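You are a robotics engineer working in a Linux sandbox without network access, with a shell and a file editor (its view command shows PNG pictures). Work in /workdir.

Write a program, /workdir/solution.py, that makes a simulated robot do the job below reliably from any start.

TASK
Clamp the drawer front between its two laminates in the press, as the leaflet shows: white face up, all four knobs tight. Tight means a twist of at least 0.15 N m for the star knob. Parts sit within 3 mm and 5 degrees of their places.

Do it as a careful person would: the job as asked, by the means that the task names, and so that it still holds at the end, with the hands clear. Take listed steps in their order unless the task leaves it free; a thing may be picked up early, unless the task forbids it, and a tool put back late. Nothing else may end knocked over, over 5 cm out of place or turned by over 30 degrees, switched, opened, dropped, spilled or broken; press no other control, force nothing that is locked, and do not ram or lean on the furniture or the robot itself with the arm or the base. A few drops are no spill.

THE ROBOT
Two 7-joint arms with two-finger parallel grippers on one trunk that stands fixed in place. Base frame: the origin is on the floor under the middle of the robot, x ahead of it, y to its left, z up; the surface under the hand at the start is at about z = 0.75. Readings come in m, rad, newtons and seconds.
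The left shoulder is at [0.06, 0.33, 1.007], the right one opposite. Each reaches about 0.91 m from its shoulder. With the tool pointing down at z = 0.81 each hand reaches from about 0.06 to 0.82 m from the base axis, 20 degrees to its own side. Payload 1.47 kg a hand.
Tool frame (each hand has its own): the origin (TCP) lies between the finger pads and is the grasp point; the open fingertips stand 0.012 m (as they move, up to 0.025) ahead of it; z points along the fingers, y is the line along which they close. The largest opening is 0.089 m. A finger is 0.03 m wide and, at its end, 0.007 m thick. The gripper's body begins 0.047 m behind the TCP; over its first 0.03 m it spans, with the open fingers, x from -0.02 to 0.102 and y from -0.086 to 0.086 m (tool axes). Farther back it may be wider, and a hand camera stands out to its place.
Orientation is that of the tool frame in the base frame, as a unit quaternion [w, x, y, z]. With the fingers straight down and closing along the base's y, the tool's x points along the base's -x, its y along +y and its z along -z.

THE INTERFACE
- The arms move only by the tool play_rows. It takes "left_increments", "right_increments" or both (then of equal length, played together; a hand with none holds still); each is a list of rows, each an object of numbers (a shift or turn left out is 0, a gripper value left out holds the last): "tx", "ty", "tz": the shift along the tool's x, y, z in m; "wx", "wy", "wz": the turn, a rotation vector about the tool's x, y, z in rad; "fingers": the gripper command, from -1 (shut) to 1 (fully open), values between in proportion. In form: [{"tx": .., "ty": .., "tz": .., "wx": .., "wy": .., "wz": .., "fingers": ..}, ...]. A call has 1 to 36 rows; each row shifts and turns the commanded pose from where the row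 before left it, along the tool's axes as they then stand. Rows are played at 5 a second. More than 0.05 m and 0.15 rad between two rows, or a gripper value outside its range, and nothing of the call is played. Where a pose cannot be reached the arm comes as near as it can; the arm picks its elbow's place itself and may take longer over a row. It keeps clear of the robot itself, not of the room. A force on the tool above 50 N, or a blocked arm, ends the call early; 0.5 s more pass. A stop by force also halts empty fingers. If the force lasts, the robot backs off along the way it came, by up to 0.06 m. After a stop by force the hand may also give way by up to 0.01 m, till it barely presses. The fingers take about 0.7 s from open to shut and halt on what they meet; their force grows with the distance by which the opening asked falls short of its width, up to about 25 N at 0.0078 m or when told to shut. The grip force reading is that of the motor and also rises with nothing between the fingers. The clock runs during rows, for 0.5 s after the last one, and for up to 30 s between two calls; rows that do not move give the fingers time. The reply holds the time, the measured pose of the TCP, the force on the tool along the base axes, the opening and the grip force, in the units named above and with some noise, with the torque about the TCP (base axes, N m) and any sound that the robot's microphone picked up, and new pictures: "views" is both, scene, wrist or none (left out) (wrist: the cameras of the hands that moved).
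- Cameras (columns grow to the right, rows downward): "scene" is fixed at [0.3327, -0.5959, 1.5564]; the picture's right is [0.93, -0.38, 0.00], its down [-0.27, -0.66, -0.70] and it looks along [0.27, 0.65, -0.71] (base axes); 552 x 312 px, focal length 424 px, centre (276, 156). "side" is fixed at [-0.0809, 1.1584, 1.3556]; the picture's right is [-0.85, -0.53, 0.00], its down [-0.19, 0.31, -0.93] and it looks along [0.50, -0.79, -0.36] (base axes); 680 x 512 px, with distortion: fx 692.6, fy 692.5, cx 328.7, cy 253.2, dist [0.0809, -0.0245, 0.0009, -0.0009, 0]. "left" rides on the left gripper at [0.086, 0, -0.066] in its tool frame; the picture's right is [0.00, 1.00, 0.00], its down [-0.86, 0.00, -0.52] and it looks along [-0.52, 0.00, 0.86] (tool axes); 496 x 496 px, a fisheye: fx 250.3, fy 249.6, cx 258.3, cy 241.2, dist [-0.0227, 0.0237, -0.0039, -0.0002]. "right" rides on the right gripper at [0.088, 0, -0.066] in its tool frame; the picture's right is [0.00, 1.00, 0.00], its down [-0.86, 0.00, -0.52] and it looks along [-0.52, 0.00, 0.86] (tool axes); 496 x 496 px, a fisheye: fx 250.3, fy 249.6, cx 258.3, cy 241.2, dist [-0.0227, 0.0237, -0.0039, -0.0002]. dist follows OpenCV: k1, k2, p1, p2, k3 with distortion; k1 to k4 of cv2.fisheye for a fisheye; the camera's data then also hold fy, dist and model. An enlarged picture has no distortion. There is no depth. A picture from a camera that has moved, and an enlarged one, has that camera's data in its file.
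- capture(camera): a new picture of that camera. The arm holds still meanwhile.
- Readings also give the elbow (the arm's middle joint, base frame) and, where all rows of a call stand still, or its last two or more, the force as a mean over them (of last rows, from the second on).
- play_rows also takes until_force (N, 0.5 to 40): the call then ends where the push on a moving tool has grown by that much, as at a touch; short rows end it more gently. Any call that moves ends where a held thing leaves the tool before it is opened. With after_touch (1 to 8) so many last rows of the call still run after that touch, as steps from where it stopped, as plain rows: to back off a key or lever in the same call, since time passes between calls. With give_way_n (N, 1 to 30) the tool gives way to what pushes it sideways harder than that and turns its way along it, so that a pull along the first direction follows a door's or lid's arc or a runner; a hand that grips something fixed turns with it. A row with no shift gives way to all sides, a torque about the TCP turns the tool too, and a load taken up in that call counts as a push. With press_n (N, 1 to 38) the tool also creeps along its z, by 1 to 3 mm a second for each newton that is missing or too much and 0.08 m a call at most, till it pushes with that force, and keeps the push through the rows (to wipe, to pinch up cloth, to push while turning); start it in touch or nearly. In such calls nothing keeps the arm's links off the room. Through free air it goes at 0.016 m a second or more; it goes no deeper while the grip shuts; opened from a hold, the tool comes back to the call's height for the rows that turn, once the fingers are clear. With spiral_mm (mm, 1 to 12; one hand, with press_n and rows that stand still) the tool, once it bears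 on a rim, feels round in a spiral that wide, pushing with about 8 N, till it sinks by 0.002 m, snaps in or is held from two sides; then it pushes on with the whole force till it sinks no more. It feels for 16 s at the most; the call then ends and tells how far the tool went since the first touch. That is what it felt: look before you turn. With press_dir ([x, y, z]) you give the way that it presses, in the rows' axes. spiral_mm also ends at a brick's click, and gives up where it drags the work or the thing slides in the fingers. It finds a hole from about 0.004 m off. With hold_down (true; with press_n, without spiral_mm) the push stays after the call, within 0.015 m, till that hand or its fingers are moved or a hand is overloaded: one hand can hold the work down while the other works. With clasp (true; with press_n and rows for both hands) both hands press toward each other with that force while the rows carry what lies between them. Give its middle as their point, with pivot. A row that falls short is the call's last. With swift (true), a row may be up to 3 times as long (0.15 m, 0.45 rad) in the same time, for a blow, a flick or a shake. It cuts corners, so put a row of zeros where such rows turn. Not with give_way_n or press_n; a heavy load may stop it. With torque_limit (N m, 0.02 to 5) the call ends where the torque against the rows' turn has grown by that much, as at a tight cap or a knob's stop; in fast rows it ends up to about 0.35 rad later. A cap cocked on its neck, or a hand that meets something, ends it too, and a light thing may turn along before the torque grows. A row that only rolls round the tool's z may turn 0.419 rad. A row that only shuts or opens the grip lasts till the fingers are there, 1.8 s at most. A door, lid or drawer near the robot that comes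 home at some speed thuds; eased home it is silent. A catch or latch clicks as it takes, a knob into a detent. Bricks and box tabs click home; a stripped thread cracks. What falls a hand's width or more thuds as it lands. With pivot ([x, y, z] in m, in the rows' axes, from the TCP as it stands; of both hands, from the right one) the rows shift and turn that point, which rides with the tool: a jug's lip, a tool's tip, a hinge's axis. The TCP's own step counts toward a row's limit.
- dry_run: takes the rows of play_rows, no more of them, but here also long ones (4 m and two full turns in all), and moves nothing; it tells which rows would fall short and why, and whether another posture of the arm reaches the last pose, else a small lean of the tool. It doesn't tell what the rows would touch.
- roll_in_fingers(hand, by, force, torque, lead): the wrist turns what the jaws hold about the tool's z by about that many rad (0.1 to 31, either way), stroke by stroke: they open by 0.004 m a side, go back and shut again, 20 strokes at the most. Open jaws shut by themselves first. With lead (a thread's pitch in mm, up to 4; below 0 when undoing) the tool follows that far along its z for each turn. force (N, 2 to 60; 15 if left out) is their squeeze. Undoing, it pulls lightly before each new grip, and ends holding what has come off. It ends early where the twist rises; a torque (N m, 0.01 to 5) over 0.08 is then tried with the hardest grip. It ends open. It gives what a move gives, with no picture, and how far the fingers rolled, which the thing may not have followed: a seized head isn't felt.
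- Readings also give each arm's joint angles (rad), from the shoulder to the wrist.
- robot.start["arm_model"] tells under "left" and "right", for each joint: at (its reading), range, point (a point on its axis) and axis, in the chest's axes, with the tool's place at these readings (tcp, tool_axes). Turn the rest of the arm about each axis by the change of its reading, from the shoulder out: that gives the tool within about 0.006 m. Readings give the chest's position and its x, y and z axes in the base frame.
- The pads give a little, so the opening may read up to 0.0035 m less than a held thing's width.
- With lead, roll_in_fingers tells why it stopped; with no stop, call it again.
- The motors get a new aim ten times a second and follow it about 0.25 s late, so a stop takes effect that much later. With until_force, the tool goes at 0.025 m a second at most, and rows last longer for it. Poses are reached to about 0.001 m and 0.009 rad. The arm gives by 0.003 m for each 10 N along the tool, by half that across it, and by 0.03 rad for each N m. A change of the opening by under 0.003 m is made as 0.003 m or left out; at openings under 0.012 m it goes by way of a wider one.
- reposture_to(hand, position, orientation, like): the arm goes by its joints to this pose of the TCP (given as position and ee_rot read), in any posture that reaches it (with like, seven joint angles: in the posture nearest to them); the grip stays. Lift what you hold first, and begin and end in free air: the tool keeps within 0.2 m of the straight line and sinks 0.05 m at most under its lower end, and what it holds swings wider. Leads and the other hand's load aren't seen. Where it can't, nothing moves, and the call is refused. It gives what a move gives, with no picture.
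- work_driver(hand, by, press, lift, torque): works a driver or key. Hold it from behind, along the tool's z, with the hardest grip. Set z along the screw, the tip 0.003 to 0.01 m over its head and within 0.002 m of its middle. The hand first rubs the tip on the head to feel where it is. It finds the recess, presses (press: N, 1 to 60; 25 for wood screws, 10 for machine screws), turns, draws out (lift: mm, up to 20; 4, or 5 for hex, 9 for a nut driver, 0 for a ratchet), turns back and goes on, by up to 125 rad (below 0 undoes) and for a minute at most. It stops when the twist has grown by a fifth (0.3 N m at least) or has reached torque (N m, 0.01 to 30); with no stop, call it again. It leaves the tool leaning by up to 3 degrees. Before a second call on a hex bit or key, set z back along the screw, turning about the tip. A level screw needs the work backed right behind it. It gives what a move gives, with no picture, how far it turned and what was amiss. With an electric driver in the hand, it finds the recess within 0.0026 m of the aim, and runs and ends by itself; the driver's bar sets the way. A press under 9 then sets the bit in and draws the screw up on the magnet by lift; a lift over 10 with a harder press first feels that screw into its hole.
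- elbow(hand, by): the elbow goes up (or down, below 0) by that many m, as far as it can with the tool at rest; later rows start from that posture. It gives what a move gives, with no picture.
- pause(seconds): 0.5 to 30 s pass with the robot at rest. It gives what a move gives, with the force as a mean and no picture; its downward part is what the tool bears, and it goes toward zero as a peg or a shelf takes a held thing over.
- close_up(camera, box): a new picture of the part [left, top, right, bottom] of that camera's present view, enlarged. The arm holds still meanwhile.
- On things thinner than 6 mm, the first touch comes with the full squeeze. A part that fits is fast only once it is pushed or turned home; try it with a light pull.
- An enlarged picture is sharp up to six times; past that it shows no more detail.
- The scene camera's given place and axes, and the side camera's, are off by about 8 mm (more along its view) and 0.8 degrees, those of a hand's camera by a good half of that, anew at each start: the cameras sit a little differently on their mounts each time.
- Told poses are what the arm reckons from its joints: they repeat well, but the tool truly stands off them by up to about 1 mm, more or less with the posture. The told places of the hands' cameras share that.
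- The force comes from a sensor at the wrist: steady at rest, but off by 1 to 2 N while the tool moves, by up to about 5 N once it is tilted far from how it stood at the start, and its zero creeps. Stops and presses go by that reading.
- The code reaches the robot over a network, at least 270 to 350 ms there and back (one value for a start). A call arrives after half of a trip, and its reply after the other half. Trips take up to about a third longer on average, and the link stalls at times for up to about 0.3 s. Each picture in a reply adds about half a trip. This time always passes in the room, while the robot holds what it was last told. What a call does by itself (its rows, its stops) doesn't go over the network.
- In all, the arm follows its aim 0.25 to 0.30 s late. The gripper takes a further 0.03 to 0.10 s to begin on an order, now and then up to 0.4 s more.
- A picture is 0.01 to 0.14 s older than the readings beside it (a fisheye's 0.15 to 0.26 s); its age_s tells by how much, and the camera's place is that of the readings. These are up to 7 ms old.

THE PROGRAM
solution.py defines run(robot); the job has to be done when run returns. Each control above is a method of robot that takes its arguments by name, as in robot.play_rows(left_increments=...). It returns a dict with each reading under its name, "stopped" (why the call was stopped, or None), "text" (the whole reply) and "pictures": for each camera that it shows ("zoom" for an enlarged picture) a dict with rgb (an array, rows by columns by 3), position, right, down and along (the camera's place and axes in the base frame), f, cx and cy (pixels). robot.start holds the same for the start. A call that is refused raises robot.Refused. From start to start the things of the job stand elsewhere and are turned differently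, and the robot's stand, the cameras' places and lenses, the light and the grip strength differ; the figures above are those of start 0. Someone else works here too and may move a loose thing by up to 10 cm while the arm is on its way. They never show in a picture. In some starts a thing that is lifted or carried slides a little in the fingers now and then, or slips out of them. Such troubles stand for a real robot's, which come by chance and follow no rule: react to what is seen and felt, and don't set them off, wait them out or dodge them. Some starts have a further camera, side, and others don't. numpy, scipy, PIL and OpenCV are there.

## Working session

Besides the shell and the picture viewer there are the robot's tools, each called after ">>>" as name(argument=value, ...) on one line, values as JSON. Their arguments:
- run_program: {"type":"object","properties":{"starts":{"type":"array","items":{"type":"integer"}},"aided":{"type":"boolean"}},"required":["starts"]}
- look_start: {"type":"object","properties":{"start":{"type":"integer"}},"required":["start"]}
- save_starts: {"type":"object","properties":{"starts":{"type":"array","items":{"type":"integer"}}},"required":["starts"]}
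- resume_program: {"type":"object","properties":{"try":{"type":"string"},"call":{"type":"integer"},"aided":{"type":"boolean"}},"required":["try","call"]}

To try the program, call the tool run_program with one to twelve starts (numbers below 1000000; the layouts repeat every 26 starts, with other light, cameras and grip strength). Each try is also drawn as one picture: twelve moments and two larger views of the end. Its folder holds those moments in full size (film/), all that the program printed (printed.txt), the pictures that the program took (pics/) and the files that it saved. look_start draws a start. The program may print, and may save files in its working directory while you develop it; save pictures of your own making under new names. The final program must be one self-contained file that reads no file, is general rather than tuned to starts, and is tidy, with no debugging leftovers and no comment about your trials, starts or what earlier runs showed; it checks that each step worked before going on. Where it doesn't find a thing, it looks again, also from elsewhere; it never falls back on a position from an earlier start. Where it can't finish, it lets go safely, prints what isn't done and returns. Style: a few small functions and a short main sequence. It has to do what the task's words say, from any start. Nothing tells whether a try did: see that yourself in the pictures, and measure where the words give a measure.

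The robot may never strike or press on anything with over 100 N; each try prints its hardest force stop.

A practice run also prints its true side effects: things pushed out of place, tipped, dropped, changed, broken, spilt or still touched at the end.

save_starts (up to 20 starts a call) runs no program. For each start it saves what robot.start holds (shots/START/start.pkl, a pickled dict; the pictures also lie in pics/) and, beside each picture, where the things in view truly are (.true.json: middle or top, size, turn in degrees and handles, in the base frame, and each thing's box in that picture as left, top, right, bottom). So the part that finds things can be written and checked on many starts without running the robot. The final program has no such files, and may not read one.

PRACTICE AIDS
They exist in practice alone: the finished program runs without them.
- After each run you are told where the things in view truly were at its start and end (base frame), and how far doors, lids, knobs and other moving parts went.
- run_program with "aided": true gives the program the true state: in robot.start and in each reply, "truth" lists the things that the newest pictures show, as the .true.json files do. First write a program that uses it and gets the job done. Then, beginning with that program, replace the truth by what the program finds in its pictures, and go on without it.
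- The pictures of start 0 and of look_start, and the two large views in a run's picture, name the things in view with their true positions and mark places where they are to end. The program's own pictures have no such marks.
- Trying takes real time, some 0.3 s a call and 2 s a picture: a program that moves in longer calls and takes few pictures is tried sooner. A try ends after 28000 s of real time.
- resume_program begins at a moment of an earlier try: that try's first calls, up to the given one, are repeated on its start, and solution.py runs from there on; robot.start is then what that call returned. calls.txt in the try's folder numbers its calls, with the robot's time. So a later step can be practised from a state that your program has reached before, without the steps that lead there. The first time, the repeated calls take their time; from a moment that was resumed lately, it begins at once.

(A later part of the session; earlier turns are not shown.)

>>> run_program(starts=[0,1,2,3,4,5,6,7,8,9,10,11], aided=true)

```text
start 0: the program ran to its end; ended at 820 s after 314 calls; force stops 0; side effects: none; picture: runs/025_start0/film.png
truly, at the start (base frame, m): brown backing laminate middle [0.605, 0.275, 0.779], turned 0.0 degrees; plywood drawer front middle [0.605, 0.361, 0.785], turned 0.0 degrees; white face laminate middle [0.605, 0.447, 0.779], turned 0.0 degrees; red pressing block middle [0.605, -0.045, 0.787], turned 0.0 degrees; clamping bar middle [0.63, -0.114, 0.777], turned -177.0 degrees; clamping bar middle [0.741, -0.228, 0.777], turned -92.0 degrees; steel spacer middle [0.484, -0.178, 0.773], turned -32.0 degrees; steel spacer middle [0.605, -0.169, 0.773], turned -76.0 degrees; steel spacer middle [0.57, -0.231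, 0.773], turned -142.0 degrees; steel spacer middle [0.701, -0.17, 0.773], turned 70.0 degrees; star knob middle [0.725, 0.22, 0.779], turned -90.0 degrees; star knob middle [0.725, 0.15, 0.779], turned -90.0 degrees; star knob middle [0.725, 0.08, 0.779], turned -90.0 degrees; star knob middle [0.725, 0.01, 0.779], turned -90.0 degrees; laminate chip middle [0.39, -0.165, 0.751], turned -30.0 degrees; laminate press middle [0.595, 0.115, 0.823], turned -90.0 degrees
truly, at the end (base frame, m): brown backing laminate middle [0.595, 0.115, 0.801], turned -90.0 degrees; plywood drawer front middle [0.595, 0.114, 0.809], turned -90.0 degrees; white face laminate middle [0.595, 0.115, 0.817], turned -90.0 degrees; red pressing block middle [0.595, 0.115, 0.827], turned -90.0 degrees; clamping bar middle [0.63, -0.114, 0.777], turned -177.0 degrees; clamping bar middle [0.741, -0.228, 0.777], turned -92.0 degrees; steel spacer middle [0.484, -0.178, 0.773], turned -32.0 degrees; steel spacer middle [0.605, -0.169, 0.773], turned -76.0 degrees; steel spacer middle [0.57, -0.231, 0.773], turned -142.0 degrees; steel spacer middle [0.701, -0.17, 0.773], turned 70.0 degrees; star knob middle [0.725, 0.22, 0.779], turned -90.0 degrees; star knob middle [0.725, 0.15, 0.779], turned -90.0 degrees; star knob middle [0.725, 0.08, 0.779], turned -90.0 degrees; star knob middle [0.725, 0.01, 0.779], turned -90.0 degrees; used sanding disc middle [0.535, 0.605, 0.851], turned -90.0 degrees; grinder pad middle [0.535, 0.605, 0.844], turned to 0.0 degrees (shut 0.0, open 360.0)
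truly, parts that move: grinder pad turns from 0 (shut) to 360 (open) degrees: 0 at the start, 0 to 0 on the way, 0 at the end
Trying again: the left arm was stopped: injected drop.
Trying again: the left arm was stopped: injected drop.
Trying again: the left arm was stopped: stopped in row 5 (left hand): the held thing left the tool; the commanded pose is now the measured one.
Trying again: the left arm was stopped: injected drop.
Trying again: the left arm was stopped: injected drop.
real 3086

start 1: the program ran to its end; ended at 544 s after 251 calls; force stops 0; side effects: none; picture: runs/025_start1/film.png
truly, at the start (base frame, m): brown backing laminate middle [0.605, 0.225, 0.779], turned 0.0 degrees; plywood drawer front middle [0.605, 0.311, 0.785], turned 0.0 degrees; white face laminate middle [0.605, 0.397, 0.779], turned 0.0 degrees; red pressing block middle [0.605, -0.095, 0.787], turned 0.0 degrees; clamping bar middle [0.692, -0.165, 0.777], turned -173.0 degrees; clamping bar middle [0.605, -0.221, 0.777], turned 0.0 degrees; steel spacer middle [0.479, -0.222, 0.773], turned 2.0 degrees; steel spacer middle [0.64, -0.266, 0.773], turned 123.0 degrees; steel spacer middle [0.8, -0.197, 0.773], turned -157.0 degrees; steel spacer middle [0.679, -0.336, 0.755], turned -22.0 degrees; star knob middle [0.725, 0.17, 0.779], turned -90.0 degrees; star knob middle [0.725, 0.1, 0.779], turned -90.0 degrees; star knob middle [0.725, 0.03, 0.779], turned -90.0 degrees; star knob middle [0.725, -0.04, 0.779], turned -90.0 degrees; laminate chip middle [0.39, -0.215, 0.751], turned -30.0 degrees; laminate press middle [0.595, 0.065, 0.823], turned -90.0 degrees
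truly, at the end (base frame, m): brown backing laminate middle [0.595, 0.065, 0.801], turned -90.0 degrees; plywood drawer front middle [0.596, 0.065, 0.809], turned -90.0 degrees; white face laminate middle [0.596, 0.064, 0.817], turned -90.0 degrees; red pressing block middle [0.595, 0.065, 0.827], turned 90.0 degrees; clamping bar middle [0.692, -0.165, 0.777], turned -173.0 degrees; clamping bar middle [0.605, -0.221, 0.777], turned 0.0 degrees; steel spacer middle [0.479, -0.222, 0.773], turned 2.0 degrees; steel spacer middle [0.64, -0.266, 0.773], turned 123.0 degrees; steel spacer middle [0.8, -0.197, 0.773], turned -157.0 degrees; steel spacer middle [0.679, -0.336, 0.755], turned -22.0 degrees; star knob middle [0.725, 0.17, 0.779], turned -90.0 degrees; star knob middle [0.725, 0.1, 0.779], turned -90.0 degrees; star knob middle [0.725, 0.03, 0.779], turned -90.0 degrees; star knob middle [0.725, -0.04, 0.779], turned -90.0 degrees; used sanding disc middle [0.535, 0.555, 0.851], turned -90.0 degrees; grinder pad middle [0.535, 0.555, 0.844], turned to 0.0 degrees (shut 0.0, open 360.0)
truly, parts that move: grinder pad turns from 0 (shut) to 360 (open) degrees: 0 at the start, 0 to 0 on the way, 0 at the end
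Trying again: the left arm was stopped: injected drop.
Trying again: the left arm was stopped: injected drop.
Trying again: the left arm was stopped: injected drop.
Trying again: the right arm was stopped: injected drop.
real 902

start 2: the program ran to its end; ended at 558 s after 224 calls; force stops 0; side effects: none; picture: runs/025_start2/film.png
truly, at the start (base frame, m): brown backing laminate middle [0.605, 0.275, 0.779], turned 0.0 degrees; plywood drawer front middle [0.605, 0.361, 0.785], turned 0.0 degrees; white face laminate middle [0.605, 0.447, 0.779], turned 0.0 degrees; red pressing block middle [0.605, -0.045, 0.787], turned 0.0 degrees; clamping bar middle [0.605, -0.117, 0.777], turned 0.0 degrees; clamping bar middle [0.605, -0.171, 0.777], turned 0.0 degrees; steel spacer middle [0.528, -0.271, 0.755], turned 31.0 degrees; steel spacer middle [0.792, -0.196, 0.773], turned -163.0 degrees; steel spacer middle [0.62, -0.217, 0.773], turned 2.0 degrees; steel spacer middle [0.712, -0.169, 0.773], turned 151.0 degrees; star knob middle [0.725, 0.22, 0.779], turned -90.0 degrees; star knob middle [0.725, 0.15, 0.779], turned -90.0 degrees; star knob middle [0.709, 0.086, 0.779], turned 147.0 degrees; star knob middle [0.725, 0.01, 0.779], turned -90.0 degrees; laminate chip middle [0.39, -0.165, 0.751], turned -30.0 degrees; laminate press middle [0.595, 0.115, 0.823], turned -90.0 degrees
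truly, at the end (base frame, m): brown backing laminate middle [0.595, 0.115, 0.801], turned -90.0 degrees; plywood drawer front middle [0.596, 0.115, 0.809], turned -90.0 degrees; white face laminate middle [0.595, 0.115, 0.817], turned -90.0 degrees; red pressing block middle [0.596, 0.114, 0.827], turned -90.0 degrees; clamping bar middle [0.605, -0.117, 0.777], turned 0.0 degrees; clamping bar middle [0.605, -0.171, 0.777], turned 0.0 degrees; steel spacer middle [0.528, -0.271, 0.755], turned 31.0 degrees; steel spacer middle [0.792, -0.196, 0.773], turned -163.0 degrees; steel spacer middle [0.62, -0.217, 0.773], turned 2.0 degrees; steel spacer middle [0.712, -0.169, 0.773], turned 151.0 degrees; star knob middle [0.725, 0.22, 0.779], turned -90.0 degrees; star knob middle [0.725, 0.15, 0.779], turned -90.0 degrees; star knob middle [0.709, 0.086, 0.779], turned 147.0 degrees; star knob middle [0.725, 0.01, 0.779], turned -90.0 degrees; used sanding disc middle [0.535, 0.605, 0.851], turned -90.0 degrees; grinder pad middle [0.535, 0.605, 0.844], turned to 0.0 degrees (shut 0.0, open 360.0)
truly, parts that move: grinder pad turns from 0 (shut) to 360 (open) degrees: 0 at the start, 0 to 0 on the way, 0 at the end
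Trying again: the left arm was stopped: injected drop.
Trying again: the left arm was stopped: injected drop.
Trying again: the left arm was stopped: injected drop.
Trying again: the left arm was stopped: injected drop.
real 1679

start 3: the program ran to its end; ended at 488 s after 221 calls; force stops 0; side effects: none; picture: runs/025_start3/film.png
truly, at the start (base frame, m): brown backing laminate middle [0.605, 0.275, 0.779], turned 0.0 degrees; plywood drawer front middle [0.605, 0.361, 0.785], turned 0.0 degrees; white face laminate middle [0.605, 0.447, 0.779], turned 0.0 degrees; red pressing block middle [0.605, -0.045, 0.787], turned 0.0 degrees; clamping bar middle [0.605, -0.117, 0.777], turned 0.0 degrees; clamping bar middle [0.703, -0.181, 0.777], turned 173.0 degrees; steel spacer middle [0.486, -0.201, 0.773], turned 88.0 degrees; steel spacer middle [0.755, -0.23, 0.773], turned -3.0 degrees; steel spacer middle [0.595, -0.16, 0.773], turned 141.0 degrees; steel spacer middle [0.674, -0.251, 0.773], turned -37.0 degrees; star knob middle [0.725, 0.22, 0.779], turned -90.0 degrees; star knob middle [0.725, 0.15, 0.779], turned -90.0 degrees; star knob middle [0.725, 0.08, 0.779], turned -90.0 degrees; star knob middle [0.725, 0.01, 0.779], turned -90.0 degrees; laminate press middle [0.595, 0.115, 0.823], turned -90.0 degrees; laminate chip middle [0.39, -0.165, 0.751], turned -30.0 degrees
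truly, at the end (base frame, m): brown backing laminate middle [0.595, 0.115, 0.801], turned -90.0 degrees; plywood drawer front middle [0.596, 0.114, 0.809], turned -90.0 degrees; white face laminate middle [0.594, 0.115, 0.817], turned -90.0 degrees; red pressing block middle [0.595, 0.114, 0.827], turned -90.0 degrees; clamping bar middle [0.605, -0.117, 0.777], turned 0.0 degrees; clamping bar middle [0.703, -0.181, 0.777], turned 173.0 degrees; steel spacer middle [0.486, -0.201, 0.773], turned 88.0 degrees; steel spacer middle [0.755, -0.23, 0.773], turned -3.0 degrees; steel spacer middle [0.595, -0.16, 0.773], turned 141.0 degrees; steel spacer middle [0.674, -0.251, 0.773], turned -37.0 degrees; star knob middle [0.725, 0.22, 0.779], turned -90.0 degrees; star knob middle [0.725, 0.15, 0.779], turned -90.0 degrees; star knob middle [0.725, 0.08, 0.779], turned -90.0 degrees; star knob middle [0.725, 0.01, 0.779], turned -90.0 degrees; used sanding disc middle [0.535, 0.605, 0.851], turned -90.0 degrees; grinder pad middle [0.535, 0.605, 0.844], turned to 0.0 degrees (shut 0.0, open 360.0)
truly, parts that move: grinder pad turns from 0 (shut) to 360 (open) degrees: 0 at the start, 0 to 0 on the way, 0 at the end
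Trying again: the left arm was stopped: injected drop.
Trying again: the left arm was stopped: injected drop.
Trying again: the left arm was stopped: injected drop.
Trying again: the left arm was stopped: injected drop.
real 813

start 4: the program ran to its end; ended at 1499 s after 408 calls; force stops 0; side effects: none; picture: runs/025_start4/film.png
truly, at the start (base frame, m): brown backing laminate middle [0.605, 0.225, 0.779], turned 0.0 degrees; plywood drawer front middle [0.605, 0.311, 0.785], turned 0.0 degrees; white face laminate middle [0.605, 0.397, 0.779], turned 0.0 degrees; red pressing block middle [0.605, -0.095, 0.787], turned 0.0 degrees; clamping bar middle [0.605, -0.167, 0.777], turned 0.0 degrees; clamping bar middle [0.754, -0.232, 0.777], turned -6.0 degrees; steel spacer middle [0.535, -0.23, 0.773], turned 127.0 degrees; steel spacer middle [0.603, -0.266, 0.773], turned -67.0 degrees; steel spacer middle [0.628, -0.339, 0.755], turned 82.0 degrees; steel spacer middle [0.577, -0.21, 0.773], turned -168.0 degrees; star knob middle [0.725, 0.17, 0.779], turned -90.0 degrees; star knob middle [0.725, 0.1, 0.779], turned -90.0 degrees; star knob middle [0.725, 0.03, 0.779], turned -90.0 degrees; star knob middle [0.725, -0.04, 0.779], turned -90.0 degrees; laminate chip middle [0.39, -0.215, 0.751], turned -30.0 degrees; laminate press middle [0.595, 0.065, 0.823], turned -90.0 degrees
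truly, at the end (base frame, m): brown backing laminate middle [0.595, 0.065, 0.801], turned -90.0 degrees; plywood drawer front middle [0.596, 0.065, 0.809], turned -90.0 degrees; white face laminate middle [0.595, 0.065, 0.817], turned -90.0 degrees; red pressing block middle [0.598, 0.031, 0.832], turned 51.0 degrees; clamping bar middle [0.605, -0.167, 0.777], turned 0.0 degrees; clamping bar middle [0.754, -0.232, 0.777], turned -6.0 degrees; steel spacer middle [0.535, -0.23, 0.773], turned 127.0 degrees; steel spacer middle [0.603, -0.266, 0.773], turned -67.0 degrees; steel spacer middle [0.628, -0.339, 0.755], turned 82.0 degrees; steel spacer middle [0.577, -0.21, 0.773], turned -168.0 degrees; star knob middle [0.725, 0.17, 0.779], turned -90.0 degrees; star knob middle [0.725, 0.1, 0.779], turned -90.0 degrees; star knob middle [0.725, 0.03, 0.779], turned -90.0 degrees; star knob middle [0.725, -0.04, 0.779], turned -90.0 degrees; used sanding disc middle [0.535, 0.555, 0.851], turned -90.0 degrees; grinder pad middle [0.535, 0.555, 0.844], turned to 0.0 degrees (shut 0.0, open 360.0)
truly, parts that move: grinder pad turns from 0 (shut) to 360 (open) degrees: 0 at the start, 0 to 0 on the way, 0 at the end
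Trying again: the left arm was stopped: injected drop.
Trying again: the left arm was stopped: injected drop.
Trying again: the left arm was stopped: injected drop.
Trying again: the right arm was stopped: injected drop.
UNFINISHED no red block can be taken 3
real 5553

start 5: the program ran to its end; ended at 632 s after 271 calls; force stops 0; side effects: none; picture: runs/025_start5/film.png
truly, at the start (base frame, m): brown backing laminate middle [0.605, 0.275, 0.779], turned 0.0 degrees; plywood drawer front middle [0.605, 0.361, 0.785], turned 0.0 degrees; white face laminate middle [0.605, 0.447, 0.779], turned 0.0 degrees; red pressing block middle [0.605, -0.045, 0.787], turned 0.0 degrees; clamping bar middle [0.605, -0.117, 0.777], turned 0.0 degrees; clamping bar middle [0.77, -0.203, 0.777], turned -44.0 degrees; steel spacer middle [0.456, -0.187, 0.755], turned -177.0 degrees; steel spacer middle [0.58, -0.181, 0.773], turned -64.0 degrees; steel spacer middle [0.611, -0.227, 0.773], turned -36.0 degrees; steel spacer middle [0.683, -0.198, 0.773], turned -54.0 degrees; star knob middle [0.725, 0.22, 0.779], turned -90.0 degrees; star knob middle [0.725, 0.15, 0.779], turned -90.0 degrees; star knob middle [0.705, 0.078, 0.779], turned 79.0 degrees; star knob middle [0.725, 0.01, 0.779], turned -90.0 degrees; laminate chip middle [0.39, -0.165, 0.751], turned -30.0 degrees; laminate press middle [0.595, 0.115, 0.823], turned -90.0 degrees
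truly, at the end (base frame, m): brown backing laminate middle [0.595, 0.115, 0.801], turned -90.0 degrees; plywood drawer front middle [0.595, 0.115, 0.809], turned -90.0 degrees; white face laminate middle [0.595, 0.115, 0.817], turned -90.0 degrees; red pressing block middle [0.595, 0.115, 0.827], turned -90.0 degrees; clamping bar middle [0.605, -0.117, 0.777], turned 0.0 degrees; clamping bar middle [0.77, -0.203, 0.777], turned -44.0 degrees; steel spacer middle [0.456, -0.187, 0.755], turned -177.0 degrees; steel spacer middle [0.58, -0.181, 0.773], turned -64.0 degrees; steel spacer middle [0.611, -0.227, 0.773], turned -36.0 degrees; steel spacer middle [0.683, -0.198, 0.773], turned -54.0 degrees; star knob middle [0.725, 0.22, 0.779], turned -90.0 degrees; star knob middle [0.725, 0.15, 0.779], turned -90.0 degrees; star knob middle [0.705, 0.078, 0.779], turned 79.0 degrees; star knob middle [0.725, 0.01, 0.779], turned -90.0 degrees; used sanding disc middle [0.535, 0.605, 0.851], turned -90.0 degrees; grinder pad middle [0.535, 0.605, 0.844], turned to 0.0 degrees (shut 0.0, open 360.0)
truly, parts that move: grinder pad turns from 0 (shut) to 360 (open) degrees: 0 at the start, 0 to 0 on the way, 0 at the end
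Trying again: the left arm was stopped: injected drop.
Trying again: the left arm was stopped: injected drop.
Trying again: the left arm was stopped: injected drop.
real 1759

start 6: the program ran to its end; ended at 731 s after 307 calls; force stops 0; side effects: none; picture: runs/025_start6/film.png
truly, at the start (base frame, m): brown backing laminate middle [0.605, 0.275, 0.779], turned 0.0 degrees; plywood drawer front middle [0.605, 0.361, 0.785], turned 0.0 degrees; white face laminate middle [0.605, 0.447, 0.779], turned 0.0 degrees; red pressing block middle [0.605, -0.045, 0.787], turned 0.0 degrees; clamping bar middle [0.605, -0.117, 0.777], turned 0.0 degrees; clamping bar middle [0.605, -0.171, 0.777], turned 0.0 degrees; steel spacer middle [0.54, -0.27, 0.755], turned -36.0 degrees; steel spacer middle [0.739, -0.273, 0.76], turned -9.0 degrees; steel spacer middle [0.68, -0.23, 0.773], turned 111.0 degrees; steel spacer middle [0.788, -0.225, 0.773], turned -13.0 degrees; star knob middle [0.725, 0.22, 0.779], turned -90.0 degrees; star knob middle [0.725, 0.15, 0.779], turned -90.0 degrees; star knob middle [0.725, 0.08, 0.779], turned -90.0 degrees; star knob middle [0.714, 0.023, 0.779], turned 2.0 degrees; laminate chip middle [0.39, -0.165, 0.751], turned -30.0 degrees; laminate press middle [0.595, 0.115, 0.823], turned -90.0 degrees
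truly, at the end (base frame, m): brown backing laminate middle [0.595, 0.115, 0.801], turned -90.0 degrees; plywood drawer front middle [0.596, 0.114, 0.809], turned -90.0 degrees; white face laminate middle [0.595, 0.115, 0.817], turned -90.0 degrees; red pressing block middle [0.595, 0.115, 0.827], turned 91.0 degrees; clamping bar middle [0.605, -0.117, 0.777], turned 0.0 degrees; clamping bar middle [0.605, -0.171, 0.777], turned 0.0 degrees; steel spacer middle [0.54, -0.27, 0.755], turned -36.0 degrees; steel spacer middle [0.739, -0.273, 0.76], turned -9.0 degrees; steel spacer middle [0.68, -0.23, 0.773], turned 111.0 degrees; steel spacer middle [0.788, -0.225, 0.773], turned -13.0 degrees; star knob middle [0.725, 0.22, 0.779], turned -90.0 degrees; star knob middle [0.725, 0.15, 0.779], turned -90.0 degrees; star knob middle [0.725, 0.08, 0.779], turned -90.0 degrees; star knob middle [0.714, 0.023, 0.779], turned 2.0 degrees; used sanding disc middle [0.535, 0.605, 0.851], turned -90.0 degrees; grinder pad middle [0.535, 0.605, 0.844], turned to 0.0 degrees (shut 0.0, open 360.0)
truly, parts that move: grinder pad turns from 0 (shut) to 360 (open) degrees: 0 at the start, 0 to 0 on the way, 0 at the end
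Trying again: the left arm was stopped: injected drop.
Trying again: the left arm was stopped: injected drop.
Trying again: the left arm was stopped: injected drop.
Trying again: the left arm was stopped: injected drop.
real 2260

start 7: the program ran to its end; ended at 742 s after 295 calls; force stops 0; side effects: none; picture: runs/025_start7/film.png
truly, at the start (base frame, m): brown backing laminate middle [0.605, 0.275, 0.779], turned 0.0 degrees; plywood drawer front middle [0.605, 0.361, 0.785], turned 0.0 degrees; white face laminate middle [0.605, 0.447, 0.779], turned 0.0 degrees; red pressing block middle [0.605, -0.045, 0.787], turned 0.0 degrees; clamping bar middle [0.605, -0.117, 0.777], turned 0.0 degrees; clamping bar middle [0.605, -0.171, 0.777], turned 0.0 degrees; steel spacer middle [0.442, -0.158, 0.755], turned 24.0 degrees; steel spacer middle [0.724, -0.252, 0.773], turned -159.0 degrees; steel spacer middle [0.602, -0.23, 0.773], turned -179.0 degrees; steel spacer middle [0.791, -0.192, 0.773], turned -156.0 degrees; star knob middle [0.725, 0.22, 0.779], turned -90.0 degrees; star knob middle [0.725, 0.15, 0.779], turned -90.0 degrees; star knob middle [0.725, 0.08, 0.779], turned -90.0 degrees; star knob middle [0.725, 0.01, 0.779], turned -90.0 degrees; laminate chip middle [0.39, -0.165, 0.751], turned -30.0 degrees; laminate press middle [0.595, 0.115, 0.823], turned -90.0 degrees
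truly, at the end (base frame, m): brown backing laminate middle [0.595, 0.116, 0.801], turned -90.0 degrees; plywood drawer front middle [0.596, 0.114, 0.809], turned -90.0 degrees; white face laminate middle [0.595, 0.115, 0.817], turned -90.0 degrees; red pressing block middle [0.596, 0.115, 0.827], turned -90.0 degrees; clamping bar middle [0.605, -0.117, 0.777], turned 0.0 degrees; clamping bar middle [0.605, -0.171, 0.777], turned 0.0 degrees; steel spacer middle [0.442, -0.158, 0.755], turned 24.0 degrees; steel spacer middle [0.724, -0.252, 0.773], turned -159.0 degrees; steel spacer middle [0.602, -0.23, 0.773], turned -179.0 degrees; steel spacer middle [0.791, -0.192, 0.773], turned -156.0 degrees; star knob middle [0.725, 0.22, 0.779], turned -90.0 degrees; star knob middle [0.725, 0.15, 0.779], turned -90.0 degrees; star knob middle [0.725, 0.08, 0.779], turned -90.0 degrees; star knob middle [0.725, 0.01, 0.779], turned -90.0 degrees; used sanding disc middle [0.535, 0.605, 0.851], turned -90.0 degrees; grinder pad middle [0.535, 0.605, 0.844], turned to 0.0 degrees (shut 0.0, open 360.0)
truly, parts that move: grinder pad turns from 0 (shut) to 360 (open) degrees: 0 at the start, 0 to 0 on the way, 0 at the end
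Trying again: the left arm was stopped: injected drop.
Trying again: the left arm was stopped: injected drop.
Trying again: the left arm was stopped: injected drop.
Trying again: the left arm was stopped: injected drop.
real 2640

start 8: the program ran to its end; ended at 304 s after 120 calls; force stops 0; side effects: none; picture: runs/025_start8/film.png
truly, at the start (base frame, m): brown backing laminate middle [0.605, 0.275, 0.779], turned 0.0 degrees; plywood drawer front middle [0.605, 0.361, 0.785], turned 0.0 degrees; white face laminate middle [0.605, 0.447, 0.779], turned 0.0 degrees; red pressing block middle [0.605, -0.045, 0.787], turned 0.0 degrees; clamping bar middle [0.605, -0.117, 0.777], turned 0.0 degrees; clamping bar middle [0.605, -0.171, 0.777], turned 0.0 degrees; steel spacer middle [0.572, -0.276, 0.76], turned 178.0 degrees; steel spacer middle [0.715, -0.217, 0.773], turned 28.0 degrees; steel spacer middle [0.715, -0.156, 0.773], turned 123.0 degrees; steel spacer middle [0.654, -0.274, 0.76], turned -11.0 degrees; star knob middle [0.725, 0.22, 0.779], turned -90.0 degrees; star knob middle [0.725, 0.15, 0.779], turned -90.0 degrees; star knob middle [0.725, 0.08, 0.779], turned -90.0 degrees; star knob middle [0.725, 0.01, 0.779], turned -90.0 degrees; laminate press middle [0.595, 0.115, 0.823], turned -90.0 degrees; laminate chip middle [0.39, -0.165, 0.751], turned -30.0 degrees
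truly, at the end (base frame, m): brown backing laminate middle [0.591, 0.245, 0.778], turned 0.0 degrees; plywood drawer front middle [0.605, 0.361, 0.785], turned 0.0 degrees; white face laminate middle [0.605, 0.447, 0.779], turned 0.0 degrees; red pressing block middle [0.605, -0.045, 0.787], turned 0.0 degrees; clamping bar middle [0.605, -0.117, 0.777], turned 0.0 degrees; clamping bar middle [0.605, -0.171, 0.777], turned 0.0 degrees; steel spacer middle [0.572, -0.276, 0.76], turned 178.0 degrees; steel spacer middle [0.715, -0.217, 0.773], turned 28.0 degrees; steel spacer middle [0.715, -0.156, 0.773], turned 123.0 degrees; steel spacer middle [0.654, -0.274, 0.76], turned -11.0 degrees; star knob middle [0.725, 0.22, 0.779], turned -90.0 degrees; star knob middle [0.725, 0.15, 0.779], turned -90.0 degrees; star knob middle [0.725, 0.08, 0.779], turned -90.0 degrees; star knob middle [0.725, 0.01, 0.779], turned -90.0 degrees; used sanding disc middle [0.535, 0.605, 0.851], turned -90.0 degrees; grinder pad middle [0.535, 0.605, 0.844], turned to 0.0 degrees (shut 0.0, open 360.0)
truly, parts that move: grinder pad turns from 0 (shut) to 360 (open) degrees: 0 at the start, 0 to 0 on the way, 0 at the end
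Trying again: the left arm was stopped: injected drop.
UNFINISHED no brown laminate can be taken 0
real 623

start 9: the program ran to its end; ended at 562 s after 244 calls; force stops 0; side effects: none; picture: runs/025_start9/film.png
truly, at the start (base frame, m): brown backing laminate middle [0.605, 0.275, 0.779], turned 0.0 degrees; plywood drawer front middle [0.605, 0.361, 0.785], turned 0.0 degrees; white face laminate middle [0.605, 0.447, 0.779], turned 0.0 degrees; red pressing block middle [0.605, -0.045, 0.787], turned 0.0 degrees; clamping bar middle [0.605, -0.117, 0.777], turned 0.0 degrees; clamping bar middle [0.605, -0.171, 0.777], turned 0.0 degrees; steel spacer middle [0.51, -0.187, 0.773], turned -141.0 degrees; steel spacer middle [0.638, -0.208, 0.773], turned 173.0 degrees; steel spacer middle [0.705, -0.22, 0.773], turned -150.0 degrees; steel spacer middle [0.72, -0.178, 0.773], turned -87.0 degrees; star knob middle [0.725, 0.22, 0.779], turned -90.0 degrees; star knob middle [0.725, 0.15, 0.779], turned -90.0 degrees; star knob middle [0.725, 0.08, 0.779], turned -90.0 degrees; star knob middle [0.725, 0.01, 0.779], turned -90.0 degrees; laminate press middle [0.595, 0.115, 0.823], turned -90.0 degrees; laminate chip middle [0.39, -0.165, 0.751], turned -30.0 degrees
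truly, at the end (base frame, m): brown backing laminate middle [0.595, 0.115, 0.801], turned -90.0 degrees; plywood drawer front middle [0.596, 0.114, 0.809], turned -90.0 degrees; white face laminate middle [0.596, 0.114, 0.817], turned -90.0 degrees; red pressing block middle [0.595, 0.114, 0.827], turned -90.0 degrees; clamping bar middle [0.605, -0.117, 0.777], turned 0.0 degrees; clamping bar middle [0.605, -0.171, 0.777], turned 0.0 degrees; steel spacer middle [0.51, -0.187, 0.773], turned -141.0 degrees; steel spacer middle [0.638, -0.208, 0.773], turned 173.0 degrees; steel spacer middle [0.705, -0.22, 0.773], turned -150.0 degrees; steel spacer middle [0.72, -0.178, 0.773], turned -87.0 degrees; star knob middle [0.725, 0.22, 0.779], turned -90.0 degrees; star knob middle [0.725, 0.15, 0.779], turned -90.0 degrees; star knob middle [0.725, 0.08, 0.779], turned -90.0 degrees; star knob middle [0.725, 0.01, 0.779], turned -90.0 degrees; used sanding disc middle [0.535, 0.605, 0.851], turned -90.0 degrees; grinder pad middle [0.535, 0.605, 0.844], turned to 0.0 degrees (shut 0.0, open 360.0)
truly, parts that move: grinder pad turns from 0 (shut) to 360 (open) degrees: 0 at the start, 0 to 0 on the way, 0 at the end
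Trying again: the left arm was stopped: injected drop.
Trying again: the left arm was stopped: injected drop.
Trying again: the left arm was stopped: injected drop.
Trying again: the left arm was stopped: injected drop.
real 1687

start 10: the program ran to its end; ended at 870 s after 321 calls; force stops 0; side effects: none; picture: runs/025_start10/film.png
truly, at the start (base frame, m): brown backing laminate middle [0.605, 0.375, 0.779], turned 0.0 degrees; plywood drawer front middle [0.605, 0.461, 0.785], turned 0.0 degrees; white face laminate middle [0.605, 0.547, 0.779], turned 0.0 degrees; red pressing block middle [0.605, 0.055, 0.787], turned 0.0 degrees; clamping bar middle [0.605, -0.017, 0.777], turned 0.0 degrees; clamping bar middle [0.605, -0.071, 0.777], turned 0.0 degrees; steel spacer middle [0.464, -0.116, 0.755], turned 63.0 degrees; steel spacer middle [0.626, -0.152, 0.773], turned 167.0 degrees; steel spacer middle [0.733, -0.057, 0.773], turned 128.0 degrees; steel spacer middle [0.568, -0.154, 0.773], turned -65.0 degrees; star knob middle [0.725, 0.32, 0.779], turned -90.0 degrees; star knob middle [0.725, 0.25, 0.779], turned -90.0 degrees; star knob middle [0.725, 0.18, 0.779], turned -90.0 degrees; star knob middle [0.725, 0.11, 0.779], turned -90.0 degrees; laminate press middle [0.595, 0.215, 0.823], turned -90.0 degrees; laminate chip middle [0.39, -0.065, 0.751], turned -30.0 degrees
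truly, at the end (base frame, m): brown backing laminate middle [0.595, 0.215, 0.801], turned -90.0 degrees; plywood drawer front middle [0.595, 0.214, 0.809], turned -90.0 degrees; white face laminate middle [0.594, 0.215, 0.817], turned -90.0 degrees; red pressing block middle [0.594, 0.215, 0.827], turned -90.0 degrees; clamping bar middle [0.605, -0.017, 0.777], turned 0.0 degrees; clamping bar middle [0.605, -0.071, 0.777], turned 0.0 degrees; steel spacer middle [0.464, -0.116, 0.755], turned 63.0 degrees; steel spacer middle [0.626, -0.152, 0.773], turned 167.0 degrees; steel spacer middle [0.733, -0.057, 0.773], turned 128.0 degrees; steel spacer middle [0.568, -0.154, 0.773], turned -65.0 degrees; star knob middle [0.725, 0.32, 0.779], turned -90.0 degrees; star knob middle [0.725, 0.25, 0.779], turned -90.0 degrees; star knob middle [0.725, 0.18, 0.779], turned -90.0 degrees; star knob middle [0.725, 0.11, 0.779], turned -90.0 degrees; used sanding disc middle [0.535, 0.705, 0.851], turned -90.0 degrees; grinder pad middle [0.535, 0.705, 0.844], turned to 0.0 degrees (shut 0.0, open 360.0)
truly, parts that move: grinder pad turns from 0 (shut) to 360 (open) degrees: 0 at the start, 0 to 0 on the way, 0 at the end
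Trying again: the left arm was stopped: injected drop.
Trying again: the fingers didn't get the brown laminate.
Trying again: the left arm was stopped: injected drop.
Trying again: the left arm was stopped: injected drop.
Trying again: the left arm was stopped: injected drop.
real 3056

start 11: the program ran to its end; ended at 853 s after 327 calls; force stops 0; side effects: none; picture: runs/025_start11/film.png
truly, at the start (base frame, m): brown backing laminate middle [0.605, 0.375, 0.779], turned 0.0 degrees; plywood drawer front middle [0.605, 0.461, 0.785], turned 0.0 degrees; white face laminate middle [0.605, 0.547, 0.779], turned 0.0 degrees; red pressing block middle [0.605, 0.055, 0.787], turned 0.0 degrees; clamping bar middle [0.605, -0.017, 0.777], turned 0.0 degrees; clamping bar middle [0.734, -0.128, 0.777], turned -88.0 degrees; steel spacer middle [0.556, -0.178, 0.755], turned 29.0 degrees; steel spacer middle [0.742, -0.032, 0.773], turned -139.0 degrees; steel spacer middle [0.664, -0.127, 0.773], turned -42.0 degrees; steel spacer middle [0.778, -0.087, 0.773], turned -174.0 degrees; star knob middle [0.725, 0.32, 0.779], turned -90.0 degrees; star knob middle [0.725, 0.25, 0.779], turned -90.0 degrees; star knob middle [0.71, 0.184, 0.779], turned 36.0 degrees; star knob middle [0.725, 0.11, 0.779], turned -90.0 degrees; laminate press middle [0.595, 0.215, 0.823], turned -90.0 degrees; laminate chip middle [0.39, -0.065, 0.751], turned -30.0 degrees
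truly, at the end (base frame, m): brown backing laminate middle [0.594, 0.214, 0.801], turned -90.0 degrees; plywood drawer front middle [0.595, 0.214, 0.809], turned -90.0 degrees; white face laminate middle [0.595, 0.214, 0.817], turned -90.0 degrees; red pressing block middle [0.594, 0.214, 0.827], turned -90.0 degrees; clamping bar middle [0.605, -0.017, 0.777], turned 0.0 degrees; clamping bar middle [0.734, -0.128, 0.777], turned -88.0 degrees; steel spacer middle [0.556, -0.178, 0.755], turned 29.0 degrees; steel spacer middle [0.742, -0.032, 0.773], turned -139.0 degrees; steel spacer middle [0.664, -0.127, 0.773], turned -42.0 degrees; steel spacer middle [0.778, -0.087, 0.773], turned -174.0 degrees; star knob middle [0.725, 0.32, 0.779], turned -90.0 degrees; star knob middle [0.725, 0.25, 0.779], turned -90.0 degrees; star knob middle [0.71, 0.184, 0.779], turned 37.0 degrees; star knob middle [0.725, 0.11, 0.779], turned -90.0 degrees; used sanding disc middle [0.535, 0.705, 0.851], turned -90.0 degrees; grinder pad middle [0.535, 0.705, 0.844], turned to 0.0 degrees (shut 0.0, open 360.0)
truly, parts that move: grinder pad turns from 0 (shut) to 360 (open) degrees: 0 at the start, 0 to 0 on the way, 0 at the end
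Trying again: the left arm was stopped: injected drop.
Trying again: the left arm was stopped: injected drop.
Trying again: the left arm was stopped: stopped in row 5 (left hand): the held thing left the tool; the commanded pose is now the measured one.
Trying again: the left arm was stopped: injected drop.
Trying again: the left arm was stopped: injected drop.
real 3121
```

```bash
cd /workdir; for s in 0 1 2 3 4 5 6 7 8 9 10 11; do echo "== $s"; grep -E "INJECT|search|NO PLAN|SETDOWN|PRINT" runs/025_start$s/log.txt | grep -v "injected drop\|real" | sed -e 's/ laminate//; s/search hunt/S/; s/TRUE//g' | cut -c1-150 | head -14; done
```

```text
== 0
INJECT brown row 21 [0.    0.002 0.08 ] -> [[-0.001, -0.001, 0.033, -90.0, 0]]
INJECT drawer front row 16 [ 0.001 -0.001  0.152] -> [[0.003, 0.013, 0.054, -87.0, 9]]
   S t316 v39 drawer front [0.597 0.114 0.92 ] []
   S t336 v42 drawer front [0.597 0.114 0.92 ] ['0.83(0.5997 0.1292 0.8164 y93.1 p-8.9 r-0.4) d[1, 0, 2] yaw -87.0 tilt 9', '0.35(0.5976 0.1275 0.8329
PRINT Trying again: the left arm was stopped: stopped in row 5 (left hand): the held thing left the tool; the commanded pose is now the measured one.
   S t422 v50 drawer front [0.599 0.125 0.945] []
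   S t443 v53 drawer front [0.599 0.125 0.945] ['0.84(0.6006 0.1289 0.8160 y-86.3 p8.7 r0.8) d[2, 1, 1] yaw -86.0 tilt 9', '0.31(0.5988 0.1271 0.8287 
INJECT white row 15 [-0.001 -0.     0.146] -> [[0.002, 0.033, 0.056, -71.0, 5]]
   S t557 v65 white [0.595 0.115 0.914] []
   S t578 v68 white [0.595 0.115 0.914] ['0.85(0.5988 0.1487 0.8245 y-71.0 p4.5 r0.2) d[1, 1, 1] yaw -71.0 tilt 5']
SETDOWN t649 (0.6392 0.3608 0.8526 y-0.2 p-4.1 r-179.8)
INJECT red block row 6 [ 0.007 -0.106  0.177] -> [[0.009, -0.145, 0.024, -13.0, 9]]
   S t714 v81 red block [0.603 0.009 0.945] []
   S t729 v84 red block [0.603 0.009 0.945] ['0.80(0.6071 -0.0285 0.7846 y166.9 p-2.0 r-8.4) d[2, 0, 1] yaw -13.0 tilt 9']
== 1
INJECT brown row 2 [0.009 0.161 0.177] -> [[0.009, 0.161, 0.011, 2.0, 0]]
   S t254 v30 brown [0.604 0.225 0.945] ['0.76(0.6046 0.2264 0.7780 y2.3 p0.0 r0.0) d[1, 0, 0] yaw 2.0 tilt 0']
INJECT drawer front row 6 [0.007 0.163 0.177] -> [[0.009, 0.207, 0.017, -12.0, 0]]
   S t326 v39 drawer front [0.602 0.228 0.945] ['0.88(0.6047 0.2723 0.7780 y167.6 p0.0 r0.0) d[1, 0, 0] yaw -12.0 tilt 0']
INJECT white row 10 [0.004 0.111 0.177] -> [[0.006, 0.173, 0.017, -43.0, 5]]
   S t416 v51 white [0.599 0.176 0.945] ['0.62(0.6033 0.2361 0.7780 y137.4 p0.0 r0.0) d[2, -2, -6] yaw -43.0 tilt 5']
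INJECT red block row 1 [ 0.01  -0.159  0.177] -> [[0.011, -0.161, 0.019, 1.0, 0]]
   S t497 v60 red block [ 0.604 -0.095  0.945] ['0.87(0.6054 -0.0952 0.7780 y0.9 p0.0 r0.0) d[-1, 1, 0] yaw 1.0 tilt 0']
== 2
INJECT brown row 13 [0.002 0.013 0.177] -> [[0.005, 0.037, 0.05, -62.0, 12]]
   S t312 v37 brown [0.597 0.127 0.945] []
   S t333 v40 brown [0.597 0.127 0.945] ['0.71(0.6007 0.1510 0.8181 y117.8 p-11.2 r-1.1) d[1, 0, 1] yaw -62.0 tilt 12']
SETDOWN t406 (0.6527 0.2742 0.8523 y0.1 p-11.2 r179.9)
INJECT drawer front row 19 [-0.001 -0.     0.153] -> [[0.001, 0.001, 0.041, -90.0, 0]]
INJECT white row 21 [0.    0.001 0.082] -> [[-0.0, 0.001, 0.049, -90.0, 0]]
INJECT red block row 20 [0.    0.    0.092] -> [[0.001, -0.0, 0.059, -90.0, 0]]
== 3
INJECT brown row 29 [-0.    -0.001  0.083] -> [[-0.0, -0.0, 0.033, -90.0, 0]]
INJECT drawer front row 2 [0.009 0.245 0.177] -> [[0.01, 0.239, 0.017, 0.0, 0]]
   S t301 v36 drawer front [0.604 0.361 0.945] ['0.90(0.6046 0.3538 0.7780 y0.2 p0.0 r0.0) d[0, 0, 0] yaw 0.0 tilt 0']
INJECT white row 21 [ 0.    -0.001  0.082] -> [[-0.001, -0.0, 0.049, -90.0, 0]]
INJECT red block row 5 [ 0.006 -0.12   0.177] -> [[0.01, -0.16, 0.019, 1.0, 0]]
   S t426 v54 red block [ 0.601 -0.005  0.945] ['0.83(0.6051 -0.0441 0.7780 y1.0 p0.0 r0.0) d[0, 1, 0] yaw 1.0 tilt 0']
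== 4
INJECT brown row 3 [0.009 0.148 0.177] -> [[0.013, 0.16, 0.011, 0.0, 0]]
   S t273 v33 brown [0.604 0.213 0.945] ['0.75(0.6085 0.2242 0.7780 y-0.1 p0.0 r0.0) d[1, -1, 0] yaw 0.0 tilt 0']
INJECT drawer front row 19 [-0.001 -0.     0.152] -> [[-0.0, 0.0, 0.041, -90.0, 0]]
INJECT white row 15 [-0.    -0.     0.146] -> [[0.003, 0.036, 0.056, -80.0, 5]]
   S t406 v49 white [0.595 0.064 0.914] []
   S t422 v52 white [0.595 0.064 0.914] ['0.89(0.5983 0.1007 0.8243 y99.6 p-4.5 r0.6) d[0, 0, 1] yaw -80.0 tilt 5']
SETDOWN t495 (0.6397 0.3108 0.8508 y0.1 p-4.5 r180.0)
INJECT red block row 12 [ 0.002 -0.027  0.178] -> [[0.003, -0.034, 0.064, 51.0, 176]]
   S t578 v65 red block [0.598 0.037 0.946] []
   S t593 v68 red block [0.598 0.037 0.946] []
   S t629 v69 red block [0.605 0.005 0.768] []
   S t632 v70 red block [0.485 0.005 0.768] []
   S t638 v71 red block [0.725 0.004 0.768] []
   S t642 v72 red block [0.606 0.185 0.768] []
== 5
INJECT brown row 13 [0.001 0.013 0.177] -> [[0.002, 0.043, 0.051, -59.0, 12]]
   S t279 v33 brown [0.596 0.128 0.945] []
   S t300 v36 brown [0.596 0.128 0.945] ['0.71(0.5967 0.1580 0.8193 y-59.0 p12.0 r1.4) d[0, 0, 1] yaw -59.0 tilt 12', '0.45(0.5495 0.0962 0.7685 y90.0
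SETDOWN t372 (0.6698 0.2750 0.8531 y-0.1 p-12.0 r179.8)
INJECT drawer front row 30 [0.    0.    0.066] -> [[-0.0, 0.001, 0.041, -90.0, 0]]
INJECT white row 9 [0.005 0.139 0.178] -> [[0.006, 0.205, 0.011, -34.0, 0]]
   S t478 v55 white [0.6   0.253 0.946] ['0.88(0.6010 0.3197 0.7780 y146.2 p0.0 r0.0) d[0, 0, 0] yaw -34.0 tilt 0']
INJECT red block row 3 [ 0.009 -0.147  0.177] -> [[0.012, -0.16, 0.019, 0.0, 0]]
   S t573 v67 red block [ 0.604 -0.032  0.945] ['0.85(0.6054 -0.0442 0.7780 y-0.0 p0.0 r0.0) d[-2, 1, 0] yaw 0.0 tilt 0']
== 6
INJECT brown row 3 [0.01  0.147 0.176] -> [[0.008, 0.156, 0.011, 1.0, 0]]
   S t276 v33 brown [0.605 0.262 0.944] ['0.77(0.6036 0.2703 0.7780 y0.5 p0.0 r0.0) d[1, -1, 0] yaw 1.0 tilt 0']
INJECT drawer front row 5 [0.008 0.184 0.177] -> [[0.009, 0.243, 0.017, 0.0, 0]]
   S t345 v42 drawer front [0.603 0.299 0.945] ['0.85(0.6042 0.3577 0.7780 y0.3 p0.0 r0.0) d[0, 0, 0] yaw 0.0 tilt 0']
INJECT white row 23 [-0.    -0.001  0.082] -> [[0.0, 0.0, 0.049, -90.0, 0]]
INJECT red block row 11 [ 0.002 -0.041  0.178] -> [[0.022, -0.095, 0.071, -50.0, 45]]
   S t472 v60 red block [0.597 0.074 0.946] []
   S t490 v63 red block [0.597 0.074 0.946] []
   S t526 v64 red block [0.605 0.055 0.768] []
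   S t528 v65 red block [0.485 0.055 0.768] []
   S t536 v66 red block [0.725 0.055 0.768] []
   S t539 v67 red block [0.605 0.235 0.768] []
   S t549 v68 red block [ 0.605 -0.105  0.768] []
   S t556 v69 red block [0.485 0.235 0.768] []
== 7
INJECT brown row 12 [0.001 0.026 0.176] -> [[-0.004, 0.052, 0.053, -56.0, 13]]
   S t277 v33 brown [0.596 0.14  0.944] []
   S t298 v36 brown [0.596 0.14  0.944] ['0.73(0.5906 0.1652 0.8207 y-56.2 p12.9 r2.0) d[0, -1, 0] yaw -56.0 tilt 13']
SETDOWN t371 (0.6692 0.2740 0.8524 y0.0 p-12.7 r179.6)
INJECT drawer front row 6 [0.01  0.246 0.151] -> [[0.012, 0.25, 0.017, -2.0, 0]]
   S t424 v46 drawer front [0.605 0.36  0.919] ['0.90(0.6073 0.3632 0.7780 y177.5 p0.0 r0.0) d[0, -1, 0] yaw -2.0 tilt 0']
INJECT white row 16 [0.    0.    0.148] -> [[0.001, 0.015, 0.055, -87.0, 4]]
   S t510 v58 white [0.595 0.114 0.916] []
   S t531 v61 white [0.595 0.114 0.916] ['0.86(0.5962 0.1277 0.8227 y-87.3 p3.6 r0.0) d[0, -1, 0] yaw -87.0 tilt 4', '0.43(0.5964 0.1269 0.8168 y92.4 
INJECT red block row 16 [-0.001  0.     0.153] -> [[0.009, -0.004, 0.064, -83.0, 3]]
   S t644 v73 red block [0.594 0.114 0.922] []
   S t665 v76 red block [0.594 0.114 0.922] ['0.85(0.6043 0.1088 0.8232 y-83.3 p-3.5 r-0.5) d[0, -1, 0] yaw -83.0 tilt 3']
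== 8
INJECT brown row 8 [0.005 0.08  0.177] -> [[-0.004, 0.129, 0.01, 0.0, 1]]
   S t282 v33 brown [0.6   0.196 0.945] ['0.58(0.5909 0.2452 0.7780 y-0.4 p0.0 r0.0) d[0, 0, 1] yaw 0.0 tilt 1']
NO PLAN brown ['(0.5912 0.2467 0.7780 y0.3 p0.0 r0.0)']
PRINT UNFINISHED no brown can be taken 0
== 9
INJECT brown row 22 [ 0.    -0.     0.082] -> [[0.0, 0.001, 0.033, -90.0, 0]]
INJECT drawer front row 1 [0.009 0.245 0.177] -> [[0.011, 0.245, 0.017, 0.0, 0]]
   S t298 v36 drawer front [0.604 0.359 0.945] ['0.89(0.6052 0.3583 0.7780 y-0.4 p0.0 r0.0) d[-1, -1, 0] yaw 0.0 tilt 0']
INJECT white row 2 [0.011 0.331 0.177] -> [[0.009, 0.331, 0.011, 1.0, 0]]
   S t372 v45 white [0.605 0.446 0.945] ['0.90(0.6039 0.4445 0.7780 y0.9 p0.0 r0.0) d[0, -1, 0] yaw 1.0 tilt 0']
INJECT red block row 16 [0.    0.    0.155] -> [[-0.001, -0.009, 0.068, -87.0, 0]]
   S t466 v57 red block [0.595 0.114 0.923] []
   S t487 v60 red block [0.595 0.114 0.923] ['0.81(0.5935 0.1045 0.8276 y-86.9 p0.0 r-1.0) d[0, 0, 1] yaw -87.0 tilt 0']
== 10
INJECT brown row 11 [0.002 0.04  0.177] -> [[-0.106, 0.149, 0.003, -7.0, 8]]
   S t302 v33 brown [0.596 0.255 0.945] []
   S t321 v36 brown [0.596 0.255 0.945] ['0.80(0.4875 0.3629 0.7712 y172.6 p7.2 r-0.3) d[-1, 0, 1] yaw -7.0 tilt 8']
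PRINT Trying again: the fingers didn't get the brown.
   S t393 v41 brown [0.493 0.363 0.794] ['0.61(0.4875 0.3594 0.7780 y173.8 p0.0 r0.0) d[0, -1, 8] yaw -7.0 tilt 8']
   S t427 v47 brown [0.493 0.363 0.794] ['0.75(0.4874 0.3601 0.7700 y172.9 p8.1 r-0.5) d[-1, 0, 0] yaw -7.0 tilt 8', '0.32(0.4890 0.3563 0.7752 y-3.3 
INJECT drawer front row 23 [0.002 0.    0.088] -> [[0.001, 0.001, 0.051, -90.0, 23]]
INJECT white row 16 [0.001 0.001 0.147] -> [[0.005, 0.023, 0.066, -85.0, 11]]
   S t595 v65 white [0.595 0.215 0.915] []
   S t618 v68 white [0.595 0.215 0.915] ['0.87(0.5989 0.2362 0.8340 y-84.7 p-1.1 r10.4) d[0, -1, 1] yaw -85.0 tilt 11', '0.43(0.5980 0.2358 0.8393 y94
INJECT red block row 20 [0.002 0.    0.093] -> [[-0.002, -0.0, 0.067, -90.0, 19]]
   S t746 v82 red block [0.596 0.214 0.861] []
   S t768 v85 red block [0.596 0.214 0.861] ['0.75(0.5944 0.2135 0.8265 y-90.1 p0.1 r18.7) d[0, -1, 0] yaw -90.0 tilt 19']
== 11
INJECT brown row 16 [0.001 0.001 0.147] -> [[0.001, 0.007, 0.06, -88.0, 0]]
   S t285 v33 brown [0.597 0.215 0.915] []
   S t307 v36 brown [0.597 0.215 0.915] ['0.77(0.5973 0.2211 0.8269 y-88.1 p-0.1 r0.0) d[0, 0, 0] yaw -88.0 tilt 0', '0.46(0.5961 0.2212 0.8344 y-89.3
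INJECT drawer front row 15 [ 0.001 -0.001  0.152] -> [[-0.002, 0.021, 0.056, -87.0, 10]]
   S t430 v48 drawer front [0.596 0.214 0.92 ] []
   S t451 v51 drawer front [0.596 0.214 0.92 ] ['0.83(0.5944 0.2354 0.8172 y93.3 p-9.9 r2.6) d[1, -1, 1] yaw -87.0 tilt 10', '0.32(0.5933 0.2329 0.831
PRINT Trying again: the left arm was stopped: stopped in row 5 (left hand): the held thing left the tool; the commanded pose is now the measured one.
   S t537 v59 drawer front [0.597 0.224 0.945] []
   S t558 v62 drawer front [0.597 0.224 0.945] ['0.84(0.5969 0.2305 0.8155 y-87.1 p9.2 r0.2) d[1, -1, 0] yaw -87.0 tilt 9']
INJECT white row 5 [0.006 0.25  0.178] -> [[0.012, 0.331, 0.011, -4.0, 0]]
   S t660 v71 white [0.602 0.464 0.946] ['0.88(0.6095 0.5453 0.7780 y176.4 p0.0 r0.0) d[1, 0, 0] yaw -4.0 tilt 0']
INJECT red block row 14 [-0.001  0.     0.176] -> [[0.0, -0.034, 0.065, -71.0, 4]]
   S t753 v83 red block [0.595 0.215 0.944] []
   S t774 v86 red block [0.595 0.215 0.944] ['0.79(0.5971 0.1792 0.8239 y-71.2 p-4.1 r-0.1) d[1, 0, 0] yaw -71.0 tilt 4']
```

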